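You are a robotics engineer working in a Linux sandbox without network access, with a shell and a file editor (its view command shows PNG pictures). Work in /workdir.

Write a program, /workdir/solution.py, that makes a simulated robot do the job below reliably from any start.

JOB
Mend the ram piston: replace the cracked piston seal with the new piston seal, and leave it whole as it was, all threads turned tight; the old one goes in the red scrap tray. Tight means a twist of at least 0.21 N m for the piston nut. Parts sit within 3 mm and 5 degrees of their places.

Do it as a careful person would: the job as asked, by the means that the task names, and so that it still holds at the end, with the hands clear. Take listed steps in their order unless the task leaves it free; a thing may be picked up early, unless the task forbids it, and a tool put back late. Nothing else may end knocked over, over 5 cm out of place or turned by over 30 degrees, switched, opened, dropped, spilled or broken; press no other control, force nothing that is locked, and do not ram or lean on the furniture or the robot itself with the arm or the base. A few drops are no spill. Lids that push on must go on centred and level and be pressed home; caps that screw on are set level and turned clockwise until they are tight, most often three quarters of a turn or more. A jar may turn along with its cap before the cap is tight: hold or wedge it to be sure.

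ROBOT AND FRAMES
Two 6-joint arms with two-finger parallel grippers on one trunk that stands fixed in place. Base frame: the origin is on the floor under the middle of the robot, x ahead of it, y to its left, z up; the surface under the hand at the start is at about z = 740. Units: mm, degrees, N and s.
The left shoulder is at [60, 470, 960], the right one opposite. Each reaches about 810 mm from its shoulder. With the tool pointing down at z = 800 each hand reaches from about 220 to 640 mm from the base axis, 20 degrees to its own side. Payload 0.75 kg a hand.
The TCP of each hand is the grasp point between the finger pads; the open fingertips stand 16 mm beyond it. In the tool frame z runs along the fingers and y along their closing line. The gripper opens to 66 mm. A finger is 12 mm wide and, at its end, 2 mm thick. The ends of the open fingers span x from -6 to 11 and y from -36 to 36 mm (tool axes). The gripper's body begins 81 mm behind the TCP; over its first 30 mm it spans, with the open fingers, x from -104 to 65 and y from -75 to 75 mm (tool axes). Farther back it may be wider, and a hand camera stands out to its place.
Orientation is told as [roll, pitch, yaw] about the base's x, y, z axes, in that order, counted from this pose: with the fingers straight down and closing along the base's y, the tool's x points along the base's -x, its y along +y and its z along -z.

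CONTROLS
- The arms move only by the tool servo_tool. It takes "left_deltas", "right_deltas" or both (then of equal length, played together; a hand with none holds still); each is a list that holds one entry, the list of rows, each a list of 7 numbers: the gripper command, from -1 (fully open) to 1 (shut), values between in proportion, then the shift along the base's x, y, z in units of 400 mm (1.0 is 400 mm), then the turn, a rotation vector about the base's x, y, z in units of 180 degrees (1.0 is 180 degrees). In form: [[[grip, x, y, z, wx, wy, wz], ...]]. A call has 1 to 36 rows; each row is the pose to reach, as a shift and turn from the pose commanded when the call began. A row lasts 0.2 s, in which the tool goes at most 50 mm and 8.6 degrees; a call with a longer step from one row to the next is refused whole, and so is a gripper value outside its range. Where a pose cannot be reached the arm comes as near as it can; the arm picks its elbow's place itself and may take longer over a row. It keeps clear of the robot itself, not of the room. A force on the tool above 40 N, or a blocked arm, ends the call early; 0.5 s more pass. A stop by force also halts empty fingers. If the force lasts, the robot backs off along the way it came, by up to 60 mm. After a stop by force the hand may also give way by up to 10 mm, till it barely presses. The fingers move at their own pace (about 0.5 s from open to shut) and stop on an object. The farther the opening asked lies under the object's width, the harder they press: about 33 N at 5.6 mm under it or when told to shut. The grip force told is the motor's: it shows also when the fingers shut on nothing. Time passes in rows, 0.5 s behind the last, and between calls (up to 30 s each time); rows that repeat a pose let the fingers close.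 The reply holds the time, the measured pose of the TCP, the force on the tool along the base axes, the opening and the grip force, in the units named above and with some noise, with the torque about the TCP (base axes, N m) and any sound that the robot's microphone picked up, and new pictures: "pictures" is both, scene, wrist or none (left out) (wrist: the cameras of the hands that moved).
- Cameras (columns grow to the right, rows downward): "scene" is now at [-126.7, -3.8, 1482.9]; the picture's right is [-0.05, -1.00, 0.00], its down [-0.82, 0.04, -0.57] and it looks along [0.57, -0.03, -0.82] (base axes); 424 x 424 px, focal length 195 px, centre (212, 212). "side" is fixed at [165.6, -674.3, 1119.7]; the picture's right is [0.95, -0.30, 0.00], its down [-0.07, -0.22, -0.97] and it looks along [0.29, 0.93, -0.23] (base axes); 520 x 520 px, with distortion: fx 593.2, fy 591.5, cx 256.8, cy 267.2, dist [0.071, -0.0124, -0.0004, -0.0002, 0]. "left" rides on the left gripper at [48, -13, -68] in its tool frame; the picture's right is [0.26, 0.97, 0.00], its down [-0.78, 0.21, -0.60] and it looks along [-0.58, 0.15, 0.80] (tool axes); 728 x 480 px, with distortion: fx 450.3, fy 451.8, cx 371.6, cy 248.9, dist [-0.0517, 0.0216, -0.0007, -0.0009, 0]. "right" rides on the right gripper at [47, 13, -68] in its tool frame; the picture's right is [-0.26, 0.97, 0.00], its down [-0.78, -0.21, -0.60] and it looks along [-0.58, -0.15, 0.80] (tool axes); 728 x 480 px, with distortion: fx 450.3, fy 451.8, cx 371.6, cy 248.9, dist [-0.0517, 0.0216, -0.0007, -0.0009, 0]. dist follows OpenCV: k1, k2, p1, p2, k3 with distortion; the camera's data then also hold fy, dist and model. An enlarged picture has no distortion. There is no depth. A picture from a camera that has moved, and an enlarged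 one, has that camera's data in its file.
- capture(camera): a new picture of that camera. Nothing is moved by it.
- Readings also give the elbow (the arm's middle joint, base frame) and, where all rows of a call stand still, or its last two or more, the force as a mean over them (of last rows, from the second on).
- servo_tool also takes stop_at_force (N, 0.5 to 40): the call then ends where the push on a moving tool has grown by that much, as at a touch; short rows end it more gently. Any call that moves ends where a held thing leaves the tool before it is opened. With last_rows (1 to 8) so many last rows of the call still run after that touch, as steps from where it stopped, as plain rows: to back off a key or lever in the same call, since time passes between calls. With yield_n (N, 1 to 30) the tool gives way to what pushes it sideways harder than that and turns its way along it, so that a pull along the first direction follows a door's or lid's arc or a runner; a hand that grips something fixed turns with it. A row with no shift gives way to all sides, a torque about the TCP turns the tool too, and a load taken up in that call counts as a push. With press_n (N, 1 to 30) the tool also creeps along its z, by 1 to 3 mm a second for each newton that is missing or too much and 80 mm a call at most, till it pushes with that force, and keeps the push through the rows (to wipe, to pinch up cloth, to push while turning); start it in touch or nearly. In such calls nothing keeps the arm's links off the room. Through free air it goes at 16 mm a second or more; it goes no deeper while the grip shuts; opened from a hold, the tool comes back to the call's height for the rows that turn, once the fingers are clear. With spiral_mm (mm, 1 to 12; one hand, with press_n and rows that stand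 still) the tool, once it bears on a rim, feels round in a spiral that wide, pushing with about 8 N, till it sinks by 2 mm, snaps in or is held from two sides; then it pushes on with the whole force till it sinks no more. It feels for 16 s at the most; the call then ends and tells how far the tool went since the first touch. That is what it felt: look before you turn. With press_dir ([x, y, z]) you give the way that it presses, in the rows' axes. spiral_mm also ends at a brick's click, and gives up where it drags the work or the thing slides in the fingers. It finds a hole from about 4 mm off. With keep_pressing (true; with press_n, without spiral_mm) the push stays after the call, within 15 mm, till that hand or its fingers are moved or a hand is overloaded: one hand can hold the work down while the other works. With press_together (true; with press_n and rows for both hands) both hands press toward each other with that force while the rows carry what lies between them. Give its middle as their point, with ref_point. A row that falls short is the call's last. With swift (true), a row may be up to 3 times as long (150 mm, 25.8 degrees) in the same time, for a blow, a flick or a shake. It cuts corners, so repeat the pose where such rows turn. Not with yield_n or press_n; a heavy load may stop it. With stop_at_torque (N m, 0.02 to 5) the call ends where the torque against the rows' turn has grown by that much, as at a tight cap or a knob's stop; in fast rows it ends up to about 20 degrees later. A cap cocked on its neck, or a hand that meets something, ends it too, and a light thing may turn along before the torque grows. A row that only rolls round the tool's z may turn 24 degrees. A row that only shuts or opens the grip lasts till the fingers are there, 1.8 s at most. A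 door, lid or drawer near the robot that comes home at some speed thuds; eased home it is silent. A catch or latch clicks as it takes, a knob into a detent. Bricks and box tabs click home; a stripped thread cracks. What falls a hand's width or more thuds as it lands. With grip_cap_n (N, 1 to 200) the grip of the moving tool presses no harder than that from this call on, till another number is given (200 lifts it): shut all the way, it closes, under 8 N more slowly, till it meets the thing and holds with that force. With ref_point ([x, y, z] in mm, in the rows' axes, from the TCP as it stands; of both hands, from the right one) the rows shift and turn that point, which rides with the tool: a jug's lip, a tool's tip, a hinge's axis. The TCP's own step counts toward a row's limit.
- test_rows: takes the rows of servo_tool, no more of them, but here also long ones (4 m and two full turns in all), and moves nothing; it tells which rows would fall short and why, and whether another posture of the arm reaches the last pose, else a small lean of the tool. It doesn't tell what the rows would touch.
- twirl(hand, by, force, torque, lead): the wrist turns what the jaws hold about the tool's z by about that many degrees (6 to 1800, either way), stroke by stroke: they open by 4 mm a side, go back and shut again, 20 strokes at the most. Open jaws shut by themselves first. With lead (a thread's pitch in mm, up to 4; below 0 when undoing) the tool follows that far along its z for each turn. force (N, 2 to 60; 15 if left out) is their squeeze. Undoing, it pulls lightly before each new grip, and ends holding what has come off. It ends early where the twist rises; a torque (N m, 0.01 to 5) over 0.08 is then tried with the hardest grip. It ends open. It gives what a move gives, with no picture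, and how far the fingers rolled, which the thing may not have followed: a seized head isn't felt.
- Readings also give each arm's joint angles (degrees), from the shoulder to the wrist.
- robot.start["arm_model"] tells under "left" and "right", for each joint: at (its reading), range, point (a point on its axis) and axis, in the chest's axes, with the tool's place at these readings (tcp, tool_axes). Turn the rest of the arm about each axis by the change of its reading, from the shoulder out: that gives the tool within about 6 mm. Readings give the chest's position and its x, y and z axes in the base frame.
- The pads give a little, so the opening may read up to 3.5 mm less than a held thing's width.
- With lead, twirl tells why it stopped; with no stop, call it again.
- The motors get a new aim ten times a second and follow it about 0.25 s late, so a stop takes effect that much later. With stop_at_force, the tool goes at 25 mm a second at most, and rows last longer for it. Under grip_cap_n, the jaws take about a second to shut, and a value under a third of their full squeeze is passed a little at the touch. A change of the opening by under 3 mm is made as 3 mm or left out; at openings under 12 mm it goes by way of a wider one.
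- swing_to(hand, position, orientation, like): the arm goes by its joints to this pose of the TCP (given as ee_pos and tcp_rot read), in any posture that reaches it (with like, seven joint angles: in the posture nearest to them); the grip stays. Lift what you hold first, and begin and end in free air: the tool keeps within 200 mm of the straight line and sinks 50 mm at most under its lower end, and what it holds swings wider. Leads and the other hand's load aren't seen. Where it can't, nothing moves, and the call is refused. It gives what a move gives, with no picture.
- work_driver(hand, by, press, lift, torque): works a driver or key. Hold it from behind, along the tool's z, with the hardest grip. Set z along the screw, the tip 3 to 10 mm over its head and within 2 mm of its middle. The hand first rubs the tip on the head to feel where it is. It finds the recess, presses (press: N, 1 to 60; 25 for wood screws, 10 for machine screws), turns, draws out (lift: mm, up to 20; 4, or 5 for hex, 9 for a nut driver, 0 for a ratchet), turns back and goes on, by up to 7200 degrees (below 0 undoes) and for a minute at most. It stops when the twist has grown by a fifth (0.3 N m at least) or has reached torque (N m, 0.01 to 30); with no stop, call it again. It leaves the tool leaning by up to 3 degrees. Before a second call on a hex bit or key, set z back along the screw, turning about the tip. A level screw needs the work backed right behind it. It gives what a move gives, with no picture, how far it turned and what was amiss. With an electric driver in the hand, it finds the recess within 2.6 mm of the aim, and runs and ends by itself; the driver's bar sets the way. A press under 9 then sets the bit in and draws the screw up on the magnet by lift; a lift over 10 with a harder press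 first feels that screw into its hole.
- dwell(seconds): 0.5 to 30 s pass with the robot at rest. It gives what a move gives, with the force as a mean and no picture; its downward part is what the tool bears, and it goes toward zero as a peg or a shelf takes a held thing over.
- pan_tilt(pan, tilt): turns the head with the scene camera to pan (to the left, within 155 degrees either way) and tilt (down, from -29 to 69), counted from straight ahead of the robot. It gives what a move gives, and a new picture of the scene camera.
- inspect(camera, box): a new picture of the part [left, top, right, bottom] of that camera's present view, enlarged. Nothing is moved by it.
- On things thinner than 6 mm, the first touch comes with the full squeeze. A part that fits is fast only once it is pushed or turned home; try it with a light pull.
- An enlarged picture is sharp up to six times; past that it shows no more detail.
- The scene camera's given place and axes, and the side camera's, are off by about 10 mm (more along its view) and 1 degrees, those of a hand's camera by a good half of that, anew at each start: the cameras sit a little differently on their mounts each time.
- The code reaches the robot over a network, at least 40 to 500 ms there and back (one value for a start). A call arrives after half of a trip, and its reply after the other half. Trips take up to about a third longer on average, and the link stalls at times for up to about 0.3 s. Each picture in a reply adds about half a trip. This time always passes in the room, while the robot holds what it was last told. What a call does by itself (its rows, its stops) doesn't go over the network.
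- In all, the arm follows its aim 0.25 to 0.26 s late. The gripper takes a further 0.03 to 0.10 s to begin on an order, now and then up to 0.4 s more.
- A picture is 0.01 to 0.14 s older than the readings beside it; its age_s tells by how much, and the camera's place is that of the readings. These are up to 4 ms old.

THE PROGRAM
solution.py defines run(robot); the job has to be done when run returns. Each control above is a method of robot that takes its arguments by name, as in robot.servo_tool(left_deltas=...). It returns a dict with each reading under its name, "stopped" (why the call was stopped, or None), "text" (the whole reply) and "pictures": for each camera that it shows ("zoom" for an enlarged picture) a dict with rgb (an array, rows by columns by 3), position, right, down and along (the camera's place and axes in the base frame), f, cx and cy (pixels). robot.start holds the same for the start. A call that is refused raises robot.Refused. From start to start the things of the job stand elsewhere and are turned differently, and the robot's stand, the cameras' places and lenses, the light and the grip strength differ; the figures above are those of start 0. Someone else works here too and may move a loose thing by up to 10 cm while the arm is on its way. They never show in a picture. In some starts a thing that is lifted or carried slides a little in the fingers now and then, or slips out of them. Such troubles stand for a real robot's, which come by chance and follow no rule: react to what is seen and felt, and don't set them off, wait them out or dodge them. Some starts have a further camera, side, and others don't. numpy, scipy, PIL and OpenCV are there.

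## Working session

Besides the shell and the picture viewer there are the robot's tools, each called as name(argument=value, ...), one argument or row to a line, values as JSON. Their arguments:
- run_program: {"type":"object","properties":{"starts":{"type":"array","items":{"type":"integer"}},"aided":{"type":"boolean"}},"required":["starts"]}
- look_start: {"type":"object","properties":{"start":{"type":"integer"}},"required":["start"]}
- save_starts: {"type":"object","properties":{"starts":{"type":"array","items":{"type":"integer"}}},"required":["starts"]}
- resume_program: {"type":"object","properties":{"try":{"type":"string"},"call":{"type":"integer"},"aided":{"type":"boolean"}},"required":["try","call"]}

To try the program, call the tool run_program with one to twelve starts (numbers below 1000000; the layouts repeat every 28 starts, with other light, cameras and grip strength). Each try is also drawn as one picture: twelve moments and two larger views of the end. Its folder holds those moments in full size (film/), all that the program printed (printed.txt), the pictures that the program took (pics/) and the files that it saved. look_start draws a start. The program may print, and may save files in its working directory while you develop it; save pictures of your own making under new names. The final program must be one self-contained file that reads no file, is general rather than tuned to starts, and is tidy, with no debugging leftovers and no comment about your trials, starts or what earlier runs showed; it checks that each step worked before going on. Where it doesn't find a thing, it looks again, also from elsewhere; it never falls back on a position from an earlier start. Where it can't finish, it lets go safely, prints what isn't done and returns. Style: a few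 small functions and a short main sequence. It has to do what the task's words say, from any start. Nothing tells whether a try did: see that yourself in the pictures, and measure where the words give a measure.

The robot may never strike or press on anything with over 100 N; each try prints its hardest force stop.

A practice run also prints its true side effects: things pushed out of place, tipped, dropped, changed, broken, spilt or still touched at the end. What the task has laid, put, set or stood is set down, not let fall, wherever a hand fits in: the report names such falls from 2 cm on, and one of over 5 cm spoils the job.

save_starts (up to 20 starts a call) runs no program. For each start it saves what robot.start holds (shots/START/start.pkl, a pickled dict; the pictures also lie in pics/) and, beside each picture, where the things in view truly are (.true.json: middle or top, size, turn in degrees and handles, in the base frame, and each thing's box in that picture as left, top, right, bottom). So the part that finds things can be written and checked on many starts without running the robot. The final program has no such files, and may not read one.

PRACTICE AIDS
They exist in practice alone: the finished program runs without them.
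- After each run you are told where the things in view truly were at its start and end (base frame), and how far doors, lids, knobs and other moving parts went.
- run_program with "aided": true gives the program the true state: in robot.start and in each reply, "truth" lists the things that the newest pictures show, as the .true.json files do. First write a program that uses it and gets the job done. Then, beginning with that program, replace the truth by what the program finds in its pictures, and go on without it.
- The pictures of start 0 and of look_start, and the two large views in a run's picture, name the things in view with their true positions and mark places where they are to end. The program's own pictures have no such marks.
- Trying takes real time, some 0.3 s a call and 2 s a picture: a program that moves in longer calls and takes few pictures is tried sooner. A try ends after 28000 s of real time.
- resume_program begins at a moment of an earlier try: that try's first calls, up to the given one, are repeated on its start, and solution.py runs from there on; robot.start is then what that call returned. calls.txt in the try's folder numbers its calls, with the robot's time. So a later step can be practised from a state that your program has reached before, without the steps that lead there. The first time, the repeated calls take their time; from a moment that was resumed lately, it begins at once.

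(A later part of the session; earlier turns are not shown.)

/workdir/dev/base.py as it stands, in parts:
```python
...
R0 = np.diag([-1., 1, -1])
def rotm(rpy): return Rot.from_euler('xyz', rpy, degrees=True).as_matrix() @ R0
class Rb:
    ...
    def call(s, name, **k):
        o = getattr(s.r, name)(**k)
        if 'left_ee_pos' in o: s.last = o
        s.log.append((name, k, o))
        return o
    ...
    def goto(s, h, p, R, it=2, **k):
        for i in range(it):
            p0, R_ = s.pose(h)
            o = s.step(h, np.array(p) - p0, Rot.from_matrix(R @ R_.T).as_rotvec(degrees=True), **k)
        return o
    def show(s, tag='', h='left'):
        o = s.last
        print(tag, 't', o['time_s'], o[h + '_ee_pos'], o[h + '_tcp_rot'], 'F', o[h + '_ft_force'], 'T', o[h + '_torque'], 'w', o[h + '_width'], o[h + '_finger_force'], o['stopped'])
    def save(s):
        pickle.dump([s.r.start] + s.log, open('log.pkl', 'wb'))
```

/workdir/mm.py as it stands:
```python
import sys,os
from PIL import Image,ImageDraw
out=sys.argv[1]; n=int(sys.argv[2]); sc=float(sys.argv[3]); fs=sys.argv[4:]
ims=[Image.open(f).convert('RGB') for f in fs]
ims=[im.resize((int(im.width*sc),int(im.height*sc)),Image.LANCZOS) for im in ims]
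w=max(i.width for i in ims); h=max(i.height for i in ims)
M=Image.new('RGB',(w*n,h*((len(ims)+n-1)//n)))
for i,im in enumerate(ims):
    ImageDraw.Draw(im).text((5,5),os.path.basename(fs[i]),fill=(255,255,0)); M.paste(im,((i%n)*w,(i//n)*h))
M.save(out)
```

View /workdir/pics/a.png

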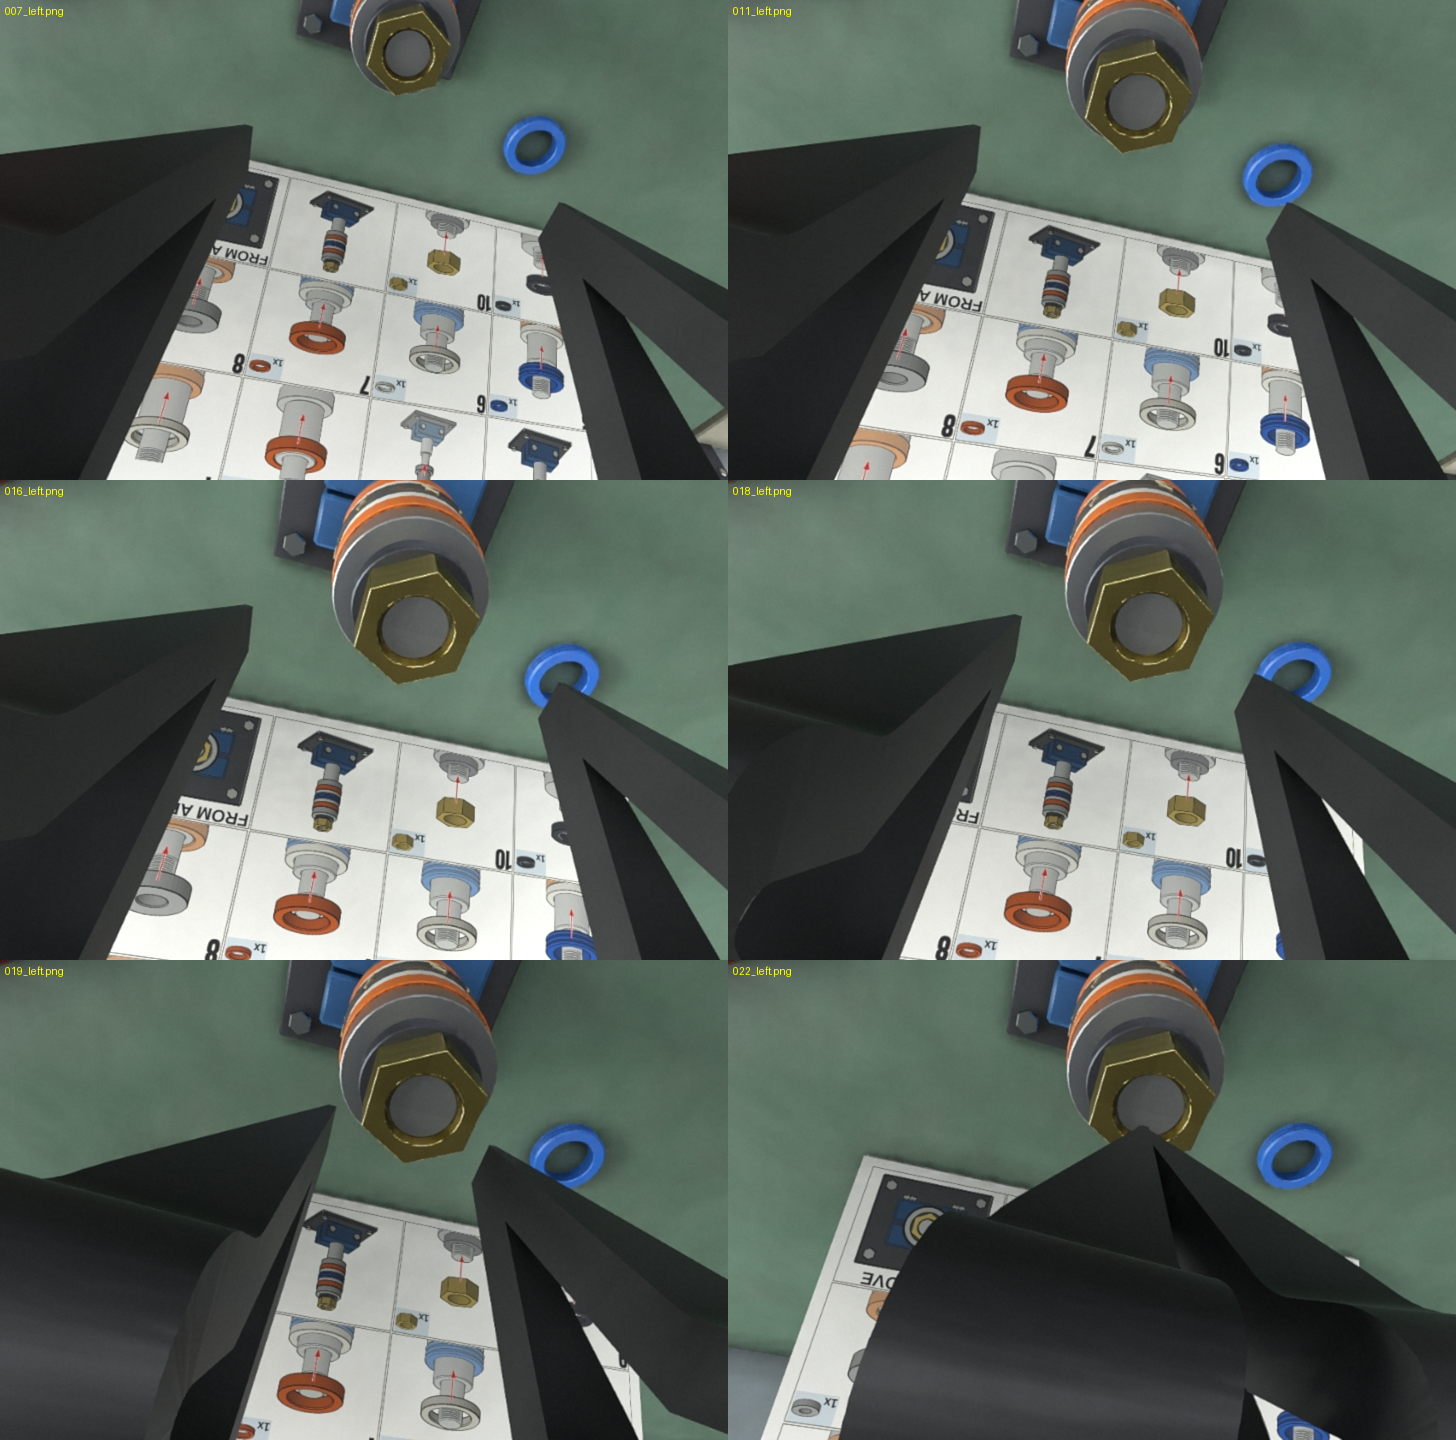

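View /workdir/pics/b.png

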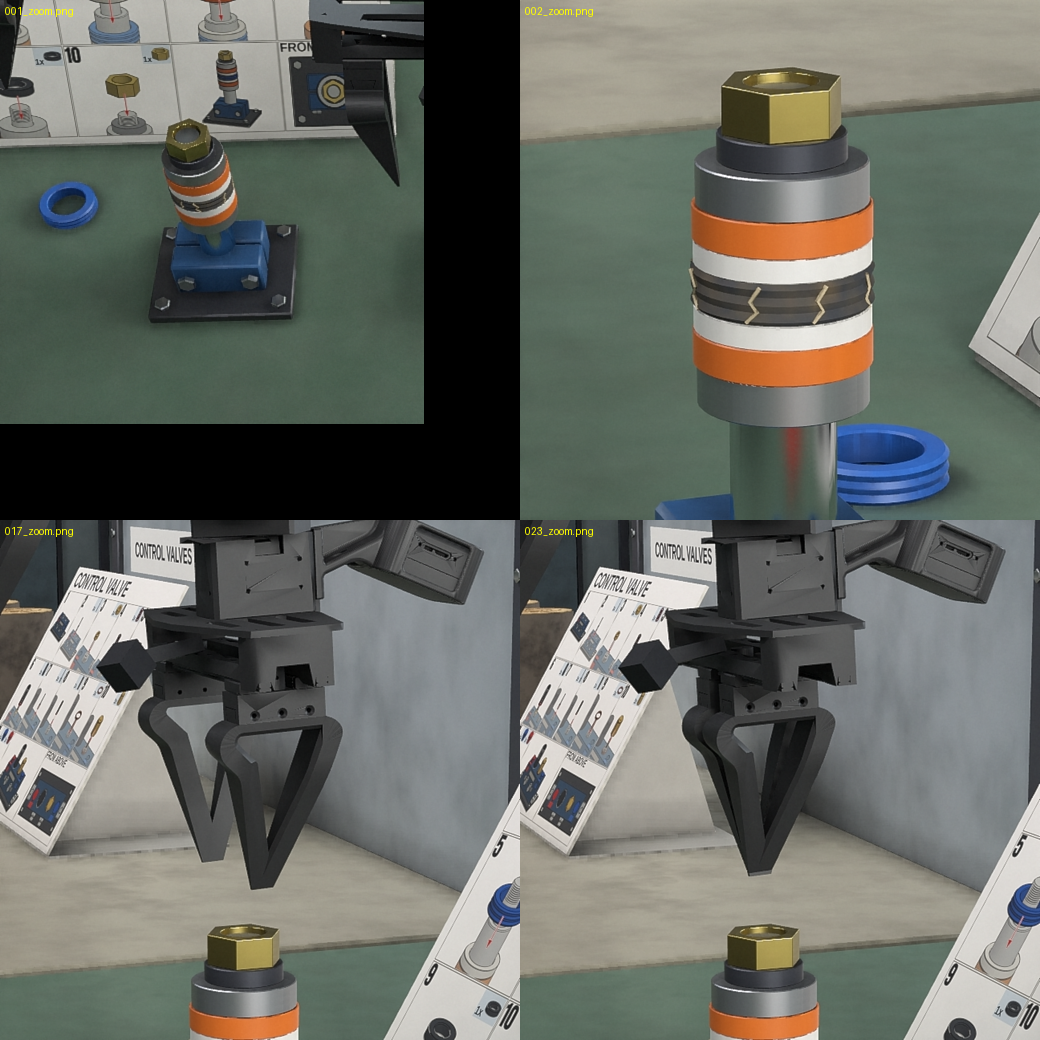

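```bash
cd /workdir; cat > dev/kin.py <<'E'
class Kin:
    J = [0, 1, 3, 4, 5, 6]
    def __init__(s, m):
        s.at = np.array(m['at'])[s.J]; s.pt = np.array(m['point'])[s.J] + [0, 0, 960]
        s.ax = np.array(m['axis'])[s.J]; s.ax /= np.linalg.norm(s.ax, axis=1)[:, None]
        s.p = np.array(m['tcp']) + [0, 0, 960]; s.R = Rot.from_matrix(np.array(m['tool_axes']).T).as_matrix()
    def fk(s, q):
        R, t = np.eye(3), np.zeros(3); A = []; P = []
        for a, c, d in zip(s.ax, s.pt, np.radians(q - s.at)):
            A.append(R @ a); P.append(R @ c + t)
            Ri = Rot.from_rotvec(a * d).as_matrix()
            t = t + R @ (c - Ri @ c); R = R @ Ri
        p = R @ s.p + t
        Jm = np.array([np.r_[np.cross(a, p - c) * np.pi / 180, a] for a, c in zip(A, P)]).T
        return p, R @ s.R, Jm
    def ik(s, p, R, q):
        q = np.array(q, float)
        for _ in range(30):
            p0, R_, Jm = s.fk(q)
            e = np.r_[p - p0, Rot.from_matrix(R @ R_.T).as_rotvec(degrees=True)]
            if np.abs(e).max() < 1e-3: break
            d = np.linalg.solve(Jm, e); q += d / max(1, np.abs(d).max() / 20)
        return q
E
cat > an1.py <<'E'
exec(open('dev/base.py').read()); exec(open('dev/kin.py').read())
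import sys
L=pickle.load(open(sys.argv[1]+'/log.pkl','rb')); st=L[0]
K=Kin(st['arm_model']['left'])
p=np.array(st['left_ee_pos']); R=rotm(st['left_tcp_rot'])
for name,k,o in L[1:]:
    if name!='servo_tool' or 'left_deltas' not in k: continue
    r=np.array(k['left_deltas'][0][-1]); p=p+r[1:4]*400; R=Rot.from_rotvec(r[4:]*np.pi).as_matrix()@R
    qr=np.array(o['left_joint angles'])[K.J]
    q=K.ik(np.array(o['left_ee_pos']),rotm(o['left_tcp_rot']),qr); qc=K.ik(p,R,qr)
    Jm=K.fk(q)[2]; F=np.array(o.get('left_mean force',o['left_ft_force']))
    tau=Jm[:3].T@F*180/np.pi/1000+Jm[3:].T@np.array(o['left_torque'])
    print(q,'|',qc-q,'|',tau,'|',np.abs(q-qr).max().round(2))
print(Jm)
E
python3 an1.py runs/004_start0
```

```text
[36.21 28.8  53.29 -0.12 98.42 35.95] | [-0.27  0.25 -1.25  0.15  0.52 -0.04] | [0.18 1.09 2.37 0.06 1.64 0.04] | 0.08
[36.05 29.34 51.61 -0.05 99.15 36.  ] | [-0.37 -0.   -0.86  0.23  0.33 -0.13] | [ 0.29  0.78  1.91  0.15  1.47 -0.03] | 0.06
[35.89 29.38 51.56 -0.03 99.02 35.94] | [-0.31 -0.33 -0.37  0.29  0.25 -0.17] | [0.09 0.11 0.37 0.03 0.38 0.02] | 0.07
[35.85 28.85 63.26  0.14 88.58 36.  ] | [-0.22 -1.15 -0.32  0.18  0.36 -0.32] | [ 0.11 -0.39 -2.38  0.01 -1.85  0.03] | 0.12
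[35.82 28.07 63.41  0.11 88.5  35.98] | [-0.1  -0.99 -0.73  0.1   0.67 -0.4 ] | [ 0.16  0.05 -1.49  0.08 -1.32 -0.02] | 0.11
[35.85 28.11 63.28 -0.05 88.7  35.91] | [-0.01 -0.91 -0.97  0.19  0.76 -0.41] | [ 0.06  0.37 -1.01  0.1  -1.14  0.03] | 0.05
[35.89 27.85 68.6  -0.1  83.07 35.96] | [ 0.05 -0.3  -1.21  0.32  0.92 -0.48] | [-0.16 -0.49 -2.01 -0.01 -1.42  0.04] | 0.1
[35.88 27.89 68.55  0.1  83.18 35.72] | [ 0.12  0.47 -1.73  0.25  1.09 -0.3 ] | [-0.04 -0.17 -0.07 -0.04  0.08 -0.  ] | 0.05
[35.87 28.65 67.83  0.18 83.94 35.61] | [ 0.18  0.48 -1.55  0.1   0.51 -0.02] | [-0.04  0.64  2.07 -0.03  1.41  0.06] | 0.07
[35.9  28.66 67.84  0.17 83.56 35.54] | [ 0.15  0.48 -1.56  0.11  0.89  0.05] | [-0.09  0.07  0.92 -0.03  0.79 -0.03] | 0.06
[35.93 28.67 67.84  0.33 83.43 35.65] | [ 0.13  0.47 -1.56 -0.05  1.02 -0.05] | [-0.1  -0.29 -0.06 -0.07  0.14  0.  ] | 0.07
[35.88 28.65 67.81  0.34 83.84 35.59] | [ 0.18  0.48 -1.53 -0.06  0.61 -0.  ] | [-0.01  0.54  1.52  0.04  0.97  0.01] | 0.05
[35.93 28.68 67.76  0.25 83.56 35.56] | [ 0.13  0.45 -1.48  0.03  0.89  0.04] | [ 0.02  0.06  0.63  0.03  0.47 -0.06] | 0.06
[35.91 28.71 67.68  0.4  84.   35.62] | [ 0.15  0.43 -1.4  -0.12  0.45 -0.03] | [-0.12  0.3   1.23 -0.1   0.88  0.01] | 0.02
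[35.92 29.05 67.07  0.4  84.26 35.64] | [ 0.03  0.36 -1.25 -0.12  0.37 -0.14] | [ 0.04  0.74  2.34 -0.06  1.58  0.03] | 0.13
[35.91 29.28 66.82  0.4  84.28 35.63] | [-0.06  0.41 -1.47 -0.12  0.54 -0.24] | [0.26 0.73 2.28 0.09 1.53 0.03] | 0.08
[35.88 29.36 66.61  0.48 84.37 35.48] | [-0.12  0.62 -1.72 -0.2   0.64 -0.19] | [0.3  0.81 2.29 0.07 1.52 0.05] | 0.08
[35.79 29.8  65.75  0.43 84.7  35.41] | [-0.14  0.46 -1.34 -0.14  0.5  -0.22] | [ 0.01  0.71  2.26 -0.02  1.54  0.07] | 0.1
[35.72 30.23 65.2   0.48 84.9  35.33] | [-0.16  0.31 -1.27 -0.2   0.49 -0.23] | [ 0.03  0.79  2.36 -0.01  1.6   0.04] | 0.08
[35.71 30.25 65.17  0.48 84.92 35.32] | [-0.06  0.   -0.76 -0.2   0.29 -0.13] | [ 0.12  0.26  0.98 -0.03  0.74  0.02] | 0.08
[35.71 30.25 65.18  0.48 84.9  35.32] | [ 0.04 -0.28 -0.3  -0.2   0.11 -0.03] | [ 0.02 -0.3  -0.42 -0.03 -0.15  0.05] | 0.08
[35.75 30.21 65.62  0.4  84.56 35.37] | [ 0.11 -0.52 -0.27 -0.12  0.26  0.03] | [ 0.2  -0.57 -1.57  0.07 -1.04  0.  ] | 0.07
[35.68 30.26 65.93  0.49 84.5  35.29] | [ 0.27 -0.85 -0.11 -0.21  0.14  0.2 ] | [-0.16 -0.59 -2.04 -0.1  -1.41 -0.03] | 0.17
[35.89 30.1  66.98  0.25 83.79 35.51] | [ 0.17 -0.96 -0.7   0.03  0.66  0.08] | [-0.21 -0.35 -2.3  -0.06 -1.76 -0.05] | 0.09
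[35.88 29.79 67.3   0.33 83.71 35.5 ] | [ 0.03 -0.86 -0.69 -0.05  0.6  -0.05] | [-0.06 -0.33 -2.37  0.04 -1.79  0.02] | 0.03
[35.9  29.58 67.63  0.27 83.51 35.53] | [-0.13 -0.85 -0.69  0.01  0.68 -0.22] | [ 0.05 -0.25 -2.29  0.06 -1.77 -0.  ] | 0.09
[35.9  29.5  67.83  0.27 83.4  35.52] | [-0.26 -0.96 -0.56  0.01  0.66 -0.35] | [ 0.13 -0.32 -2.32  0.07 -1.78  0.03] | 0.03
[35.86 29.3  68.13  0.27 83.3  35.48] | [-0.36 -0.95 -0.53  0.01  0.63 -0.45] | [ 0.15 -0.43 -2.47  0.17 -1.84  0.06] | 0.08
[35.84 29.3  68.1   0.27 83.32 35.46] | [-0.2  -0.76 -0.84  0.01  0.74 -0.29] | [-0.06  0.05 -1.47  0.04 -1.33  0.06] | 0.06
[35.84 29.26 68.13  0.27 83.34 35.46] | [-0.06 -0.53 -1.18  0.01  0.85 -0.15] | [ 0.02  0.18 -1.04  0.01 -0.96 -0.  ] | 0.06
[35.84 29.29 68.05  0.27 83.39 35.46] | [ 0.08 -0.35 -1.43  0.01  0.93 -0.01] | [ 0.02  0.7   0.62  0.03  0.12 -0.02] | 0.09
[35.84 29.24 68.    0.27 83.49 35.46] | [ 0.22 -0.1  -1.72  0.01  0.96  0.13] | [-0.01  0.98  1.26 -0.02  0.56 -0.06] | 0.1
[35.85 29.22 67.94  0.25 83.7  35.47] | [ 0.21 -0.12 -1.9   0.03  1.02  0.12] | [-0.15  1.06  1.37 -0.09  0.59 -0.09] | 0.14
[35.87 29.3  67.51  0.25 84.06 35.5 ] | [ 0.19 -0.23 -1.7   0.03  0.93  0.1 ] | [-0.18  1.35  1.61 -0.06  0.64 -0.04] | 0.05
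[35.87 29.3  67.29  0.25 84.27 35.5 ] | [ 0.18 -0.26 -1.73  0.03  0.98  0.1 ] | [-0.17  1.28  1.65 -0.06  0.71 -0.05] | 0.07
[35.88 29.25 66.83  0.27 84.65 35.5 ] | [ 0.18 -0.23 -1.5   0.01  0.87  0.1 ] | [-0.08  1.04  1.35 -0.02  0.61 -0.02] | 0.07
[35.88 29.27 66.75  0.27 84.71 35.51] | [ 0.18 -0.23 -1.18  0.01  0.55  0.09] | [-0.16  0.34 -0.09 -0.07 -0.21 -0.06] | 0.11
[35.9  29.18 66.9   0.26 84.29 35.53] | [ 0.16 -0.1  -1.09  0.02  0.7   0.07] | [-0.12 -0.47 -1.18 -0.07 -0.71 -0.07] | 0.1
[35.93 29.18 66.9   0.2  84.2  35.56] | [ 0.13 -0.07 -0.86  0.08  0.51  0.03] | [-0.16 -0.22 -0.75 -0.09 -0.49 -0.11] | 0.1
[35.93 29.16 67.27  0.29 83.79 35.55] | [ 0.13 -0.03 -0.99 -0.    0.66  0.04] | [-0.06 -0.7  -1.72 -0.02 -1.04 -0.06] | 0.09
[[-5.09 -0.01 -3.3  -2.03 -2.82  0.  ]
 [-7.    0.    2.39 -2.81  2.04  0.  ]
 [-0.   -8.65 -5.19  0.02  0.01 -0.  ]
 [ 0.    0.59  0.59 -0.8   0.59  0.01]
 [ 0.    0.81  0.81  0.58  0.81  0.  ]
 [-1.    0.   -0.    0.11 -0.    1.  ]]
```

```bash
cd /workdir; cat > dev/e2.py <<'E'
def run(robot):
    b = Rb(robot)
    b.goto('right', (330, -330, 1060), R0, it=1)
    for p, rpy in (((330, 180, 1040), (0, 0, 0)), ((330, 180, 960), (0, 0, 0)), ((380, 180, 990), (0, 0, 0)), ((420, 180, 990), (0, 0, 0)), ((460, 180, 990), (0, 0, 0)),
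                   ((460, 180, 990), (0, 0, -36)), ((400, 225, 990), (0, 0, -36)), ((350, 260, 990), (0, 0, -36)), ((350, 260, 900), (0, 0, -36)),
                   ((350, 260, 830), (0, 0, -36)), ((430, 320, 830), (0, 0, -80)), ((440, 320, 900), (0, 0, -80)), ((450, 300, 990), (0, 0, -80)),
                   ((460, 180, 990), (0, 0, -80)), ((460, 180, 990), (0, 0, 50)), ((420, 100, 990), (0, 0, 50)), ((460, 180, 990), (0, 20, 0)), ((500, 180, 990), (0, 30, 0))):
        b.goto('left', p, rotm(rpy), it=2); b.show(p)
        b.call('capture', camera='left')
    b.goto('left', (460, 180, 960), R0)
    R = Rot.from_euler('z', 58, degrees=True).as_matrix() @ Rot.from_euler('y', -40, degrees=True).as_matrix() @ R0
    b.goto('right', (350, 0, 930), R); b.show('r', 'right')
    b.call('capture', camera='right')
    b.call('inspect', camera='scene', box=[60, 100, 260, 300])
    b.save()
E
cat dev/base.py dev/e2.py > solution.py
python3 - <<'E'
import json,glob,collections
S=collections.Counter()
for f in glob.glob('shots/*/pics/*.true.json'):
    for t in json.load(open(f))['things']:
        S[(t['name'],tuple(t['size']),tuple(t.get('foot_top_z',())))]+=1
        if t['name']=='leaflet': print(f,t['centre'],t['yaw'])
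for k,v in S.items(): print(k,v)
E
```

```text
shots/8/pics/000_side.true.json [697.0, 124.0, 873.0] -104.0
shots/8/pics/000_scene.true.json [697.0, 124.0, 873.0] -104.0
shots/8/pics/000_right.true.json [697.0, 124.0, 873.0] -104.0
shots/8/pics/000_left.true.json [697.0, 124.0, 873.0] -104.0
shots/17/pics/000_side.true.json [712.0, 197.0, 873.0] -93.0
shots/17/pics/000_scene.true.json [712.0, 197.0, 873.0] -93.0
shots/17/pics/000_right.true.json [712.0, 197.0, 873.0] -93.0
shots/17/pics/000_left.true.json [712.0, 197.0, 873.0] -93.0
shots/27/pics/000_side.true.json [706.0, 245.0, 873.0] -108.0
shots/27/pics/000_scene.true.json [706.0, 245.0, 873.0] -108.0
shots/27/pics/000_right.true.json [706.0, 245.0, 873.0] -108.0
shots/27/pics/000_left.true.json [706.0, 245.0, 873.0] -108.0
shots/21/pics/000_side.true.json [728.0, 220.0, 873.0] -98.0
shots/21/pics/000_scene.true.json [728.0, 220.0, 873.0] -98.0
shots/21/pics/000_right.true.json [728.0, 220.0, 873.0] -98.0
shots/21/pics/000_left.true.json [728.0, 220.0, 873.0] -98.0
shots/9/pics/000_side.true.json [733.0, 348.0, 873.0] -80.0
shots/9/pics/000_scene.true.json [733.0, 348.0, 873.0] -80.0
shots/9/pics/000_right.true.json [733.0, 348.0, 873.0] -80.0
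shots/9/pics/000_left.true.json [733.0, 348.0, 873.0] -80.0
shots/29/pics/000_side.true.json [657.0, 317.0, 873.0] -78.0
shots/29/pics/000_scene.true.json [657.0, 317.0, 873.0] -78.0
shots/29/pics/000_right.true.json [657.0, 317.0, 873.0] -78.0
shots/29/pics/000_left.true.json [657.0, 317.0, 873.0] -78.0
shots/18/pics/000_side.true.json [663.0, 57.0, 873.0] -91.0
shots/18/pics/000_scene.true.json [663.0, 57.0, 873.0] -91.0
shots/18/pics/000_right.true.json [663.0, 57.0, 873.0] -91.0
shots/18/pics/000_left.true.json [663.0, 57.0, 873.0] -91.0
shots/28/pics/000_side.true.json [723.0, 238.0, 873.0] -89.0
shots/28/pics/000_scene.true.json [723.0, 238.0, 873.0] -89.0
shots/28/pics/000_right.true.json [723.0, 238.0, 873.0] -89.0
shots/28/pics/000_left.true.json [723.0, 238.0, 873.0] -89.0
('piston body', (48.0, 48.0, 58.0), (825.0, 883.0)) 120
('guide ring', (50.0, 50.0, 10.0), (837.0, 847.0)) 120
('back-up ring', (49.0, 49.0, 7.0), (847.0, 854.0)) 120
('new piston seal', (51.0, 51.0, 12.0), (740.0, 752.0)) 120
('back-up ring', (49.0, 49.0, 7.0), (866.0, 873.0)) 120
('guide ring', (50.0, 50.0, 10.0), (873.0, 883.0)) 120
('piston end plate', (48.0, 48.0, 12.0), (882.0, 894.0)) 120
('thrust washer', (36.0, 36.0, 8.0), (894.0, 902.0)) 120
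('piston nut', (30.0, 35.0, 14.0), (902.0, 916.0)) 120
('cracked piston seal', (51.0, 51.0, 12.0), (854.0, 866.0)) 120
('scrap', (132.0, 102.0), ()) 120
('red scrap tray', (140.0, 110.0, 35.0), (740.0, 775.0)) 104
('leaflet', (420.0, 193.0, 265.0), (740.0, 1005.0)) 32
```

run_program(
  starts=[0],
)

```text
start 0: the program ran to its end; ended at 78 s after 61 calls; force stops 0; side effects: none; picture: runs/005_start0/film.png
truly, at the start (base frame, mm): piston body middle [460.0, 180.0, 854.0], turned -90.0 degrees; guide ring middle [460.0, 180.0, 842.0], turned -90.0 degrees; back-up ring middle [460.0, 180.0, 850.0], turned -90.0 degrees; new piston seal middle [544.0, 334.0, 746.0], turned -79.0 degrees; back-up ring middle [460.0, 180.0, 869.0], turned -90.0 degrees; guide ring middle [460.0, 180.0, 878.0], turned -90.0 degrees; piston end plate middle [460.0, 180.0, 888.0], turned -90.0 degrees; thrust washer middle [460.0, 180.0, 898.0], turned -90.0 degrees; piston nut middle [460.0, 180.0, 909.0], turned -90.0 degrees; cracked piston seal middle [460.0, 180.0, 860.0], turned -90.0 degrees; scrap top [460.0, -105.0, 744.0], turned -90.0 degrees; red scrap tray middle [460.0, -105.0, 757.0], turned -90.0 degrees
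truly, at the end (base frame, mm): piston body middle [460.0, 180.0, 854.0], turned -90.0 degrees; guide ring middle [460.0, 180.0, 842.0], turned -90.0 degrees; back-up ring middle [460.0, 180.0, 850.0], turned -90.0 degrees; new piston seal middle [544.0, 334.0, 746.0], turned -79.0 degrees; back-up ring middle [460.0, 180.0, 869.0], turned -90.0 degrees; guide ring middle [460.0, 180.0, 878.0], turned -90.0 degrees; piston end plate middle [460.0, 180.0, 888.0], turned -90.0 degrees; thrust washer middle [460.0, 180.0, 898.0], turned -90.0 degrees; piston nut middle [460.0, 180.0, 909.0], turned -90.0 degrees; cracked piston seal middle [460.0, 180.0, 860.0], turned -90.0 degrees; scrap top [460.0, -105.0, 744.0], turned -90.0 degrees; red scrap tray middle [460.0, -105.0, 757.0], turned -90.0 degrees; leaflet middle [723.0, 238.0, 873.0], turned -89.0 degrees
(330, 180, 1040) t 7.0 [329.8, 180.8, 1038.0] [0.1, 0.0, 0.1] F [-1.2, 3.9, -0.5] T [0.06, 0.05, -0.05] w 66.0 0.0 None
(330, 180, 960) t 10.5 [330.0, 179.8, 958.0] [0.3, 0.2, 0.1] F [0.3, 1.2, 0.3] T [-0.08, -0.05, 0.06] w 66.0 0.0 None
(380, 180, 990) t 13.8 [379.5, 179.0, 988.4] [0.1, 0.0, -0.3] F [-3.9, 3.6, -1.9] T [-0.11, -0.03, 0.0] w 66.0 0.1 None
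(420, 180, 990) t 16.9 [422.3, 180.7, 991.1] [-0.2, -0.1, 0.3] F [-3.2, 2.3, -0.1] T [0.09, 0.05, -0.03] w 66.0 0.1 None
(460, 180, 990) t 19.9 [459.2, 178.9, 990.2] [0.2, 0.0, -0.3] F [-6.7, 4.8, -1.4] T [-0.07, -0.03, -0.01] w 66.0 0.1 None
(460, 180, 990) t 23.8 [463.6, 181.7, 989.0] [0.0, -0.1, -35.9] F [-1.3, -0.1, -0.5] T [-0.09, -0.02, -0.04] w 66.0 0.0 None
(400, 225, 990) t 27.3 [400.4, 224.3, 990.1] [0.0, 0.2, -35.9] F [5.5, -3.5, 1.0] T [0.03, 0.01, 0.08] w 66.0 0.1 None
(350, 260, 990) t 30.6 [348.4, 259.8, 992.1] [0.1, -0.5, -36.2] F [2.7, -1.9, 0.9] T [0.0, 0.07, -0.06] w 66.0 0.1 None
(350, 260, 900) t 34.1 [350.4, 261.2, 900.2] [-0.2, -0.3, -35.6] F [0.0, -0.5, 2.1] T [0.08, 0.08, 0.03] w 66.0 0.1 None
(350, 260, 830) t 37.5 [350.0, 262.3, 827.9] [0.0, 0.4, -35.9] F [0.3, 0.7, 1.1] T [0.03, 0.11, 0.03] w 66.0 0.1 None
(430, 320, 830) t 41.6 [429.0, 319.4, 828.2] [-0.2, -0.2, -80.0] F [-4.3, 1.2, -0.2] T [0.01, 0.03, 0.09] w 66.0 0.0 None
(440, 320, 900) t 44.8 [442.5, 321.5, 899.9] [0.1, 0.3, -80.2] F [1.2, -0.1, -0.9] T [0.01, 0.11, -0.02] w 66.0 0.1 None
(450, 300, 990) t 48.3 [452.0, 299.8, 991.8] [0.3, -0.3, -79.9] F [3.4, -0.4, -0.9] T [0.06, 0.03, -0.03] w 66.0 0.1 None
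(460, 180, 990) t 52.0 [460.6, 178.1, 992.9] [0.4, -0.2, -80.0] F [-3.3, 2.2, -0.4] T [-0.02, -0.08, 0.04] w 66.0 0.0 None
(460, 180, 990) t 58.5 [460.4, 176.8, 982.3] [0.8, 0.1, 49.9] F [8.6, -5.9, 1.6] T [0.08, 0.04, -0.07] w 66.0 0.0 None
(420, 100, 990) t 61.9 [421.0, 100.7, 989.6] [0.2, -0.2, 50.2] F [-7.3, 8.4, -2.3] T [-0.03, -0.04, -0.02] w 66.0 0.1 None
(460, 180, 990) t 66.2 [463.3, 181.5, 985.3] [0.0, 20.4, 0.2] F [4.5, -3.5, 1.4] T [-0.01, -0.01, 0.03] w 66.0 0.2 None
(500, 180, 990) t 68.3 [470.9, 177.5, 984.2] [0.0, 22.0, -0.4] F [7.4, -4.3, 0.0] T [0.03, 0.02, 0.05] w 66.0 0.0 None
r t 77.3 [350.4, 0.5, 930.5] [-0.2, -40.4, 58.5] F [-2.3, -5.7, 0.1] T [0.03, 0.01, 0.0] w 66.0 0.1 None
```

```bash
cd /workdir; P=runs/005_start0/pics; python3 mm.py pics/a.png 4 0.55 $(ls $P/0*_left.png | tail -n +2) $(ls $P/0*_right.png | tail -n 1) $(ls $P/0*_zoom.png)
```

```text
(no output)
```

View /workdir/pics/a.png

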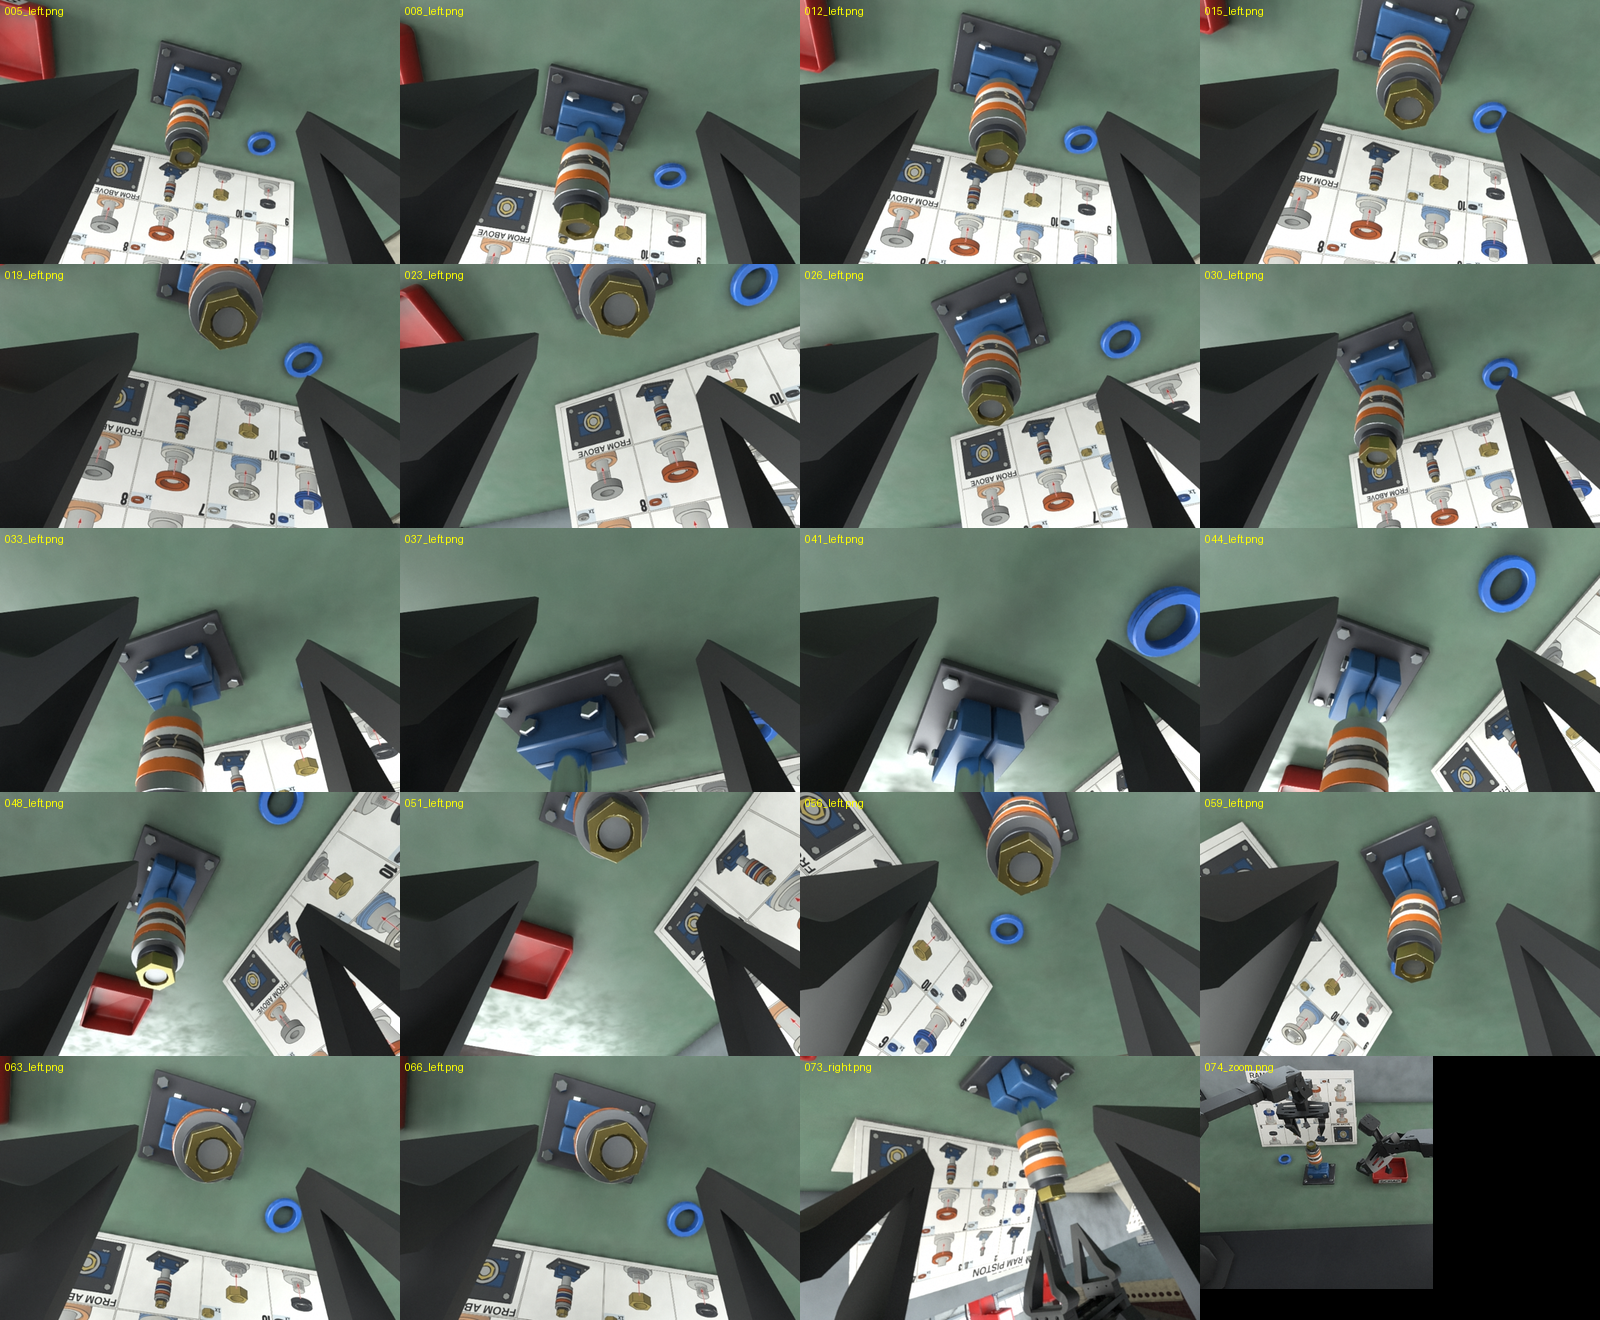

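```bash
cd /workdir; python3 - <<'E'
from PIL import Image
P='runs/005_start0/pics/'
a=Image.open(P+'012_left.png').crop((250,0,510,330)).resize((780,990),Image.BICUBIC)
b=Image.open(P+'037_left.png').crop((160,215,480,480)).resize((800,662),Image.BICUBIC)
M=Image.new('RGB',(1580,990)); M.paste(a,(0,0)); M.paste(b,(780,0))
c=Image.open(P+'041_left.png').crop((560,90,728,250)).resize((336,320),Image.BICUBIC); M.paste(c,(780,665))
M.save('pics/a.png')
import json,numpy as np
c=json.load(open('runs/004_start0/pics/001_zoom.json'))
def bp(u,v,z):
    d=np.array(c['along'])+np.array(c['right'])*(u-c['cx'])/c['f']+np.array(c['down'])*(v-c['cy'])/c['f']
    return (np.array(c['position'])+d*(z-c['position'][2])/d[2]).round(1)
for u,v,z in ((151,318,748),(297,315,748),(297,226,748),(161,228,748),(162,303,752),(279,300,752),(283,230,752),(172,232,752),(174,260,788),(266,258,788),(266,221,788),(188,135,916)): print(bp(u,v,z))
E
```

```text
[407.7 263.9 748. ]
[404.8 137.1 748. ]
[506.7 142.8 748. ]
[510.3 268.7 748. ]
[420.5 255.  752. ]
[418.8 153.  752. ]
[499.  154.6 752. ]
[501.5 256.4 752. ]
[439. 238. 788.]
[437.4 159.4 788. ]
[479.3 162.5 788. ]
[457.4 197.9 916. ]
```

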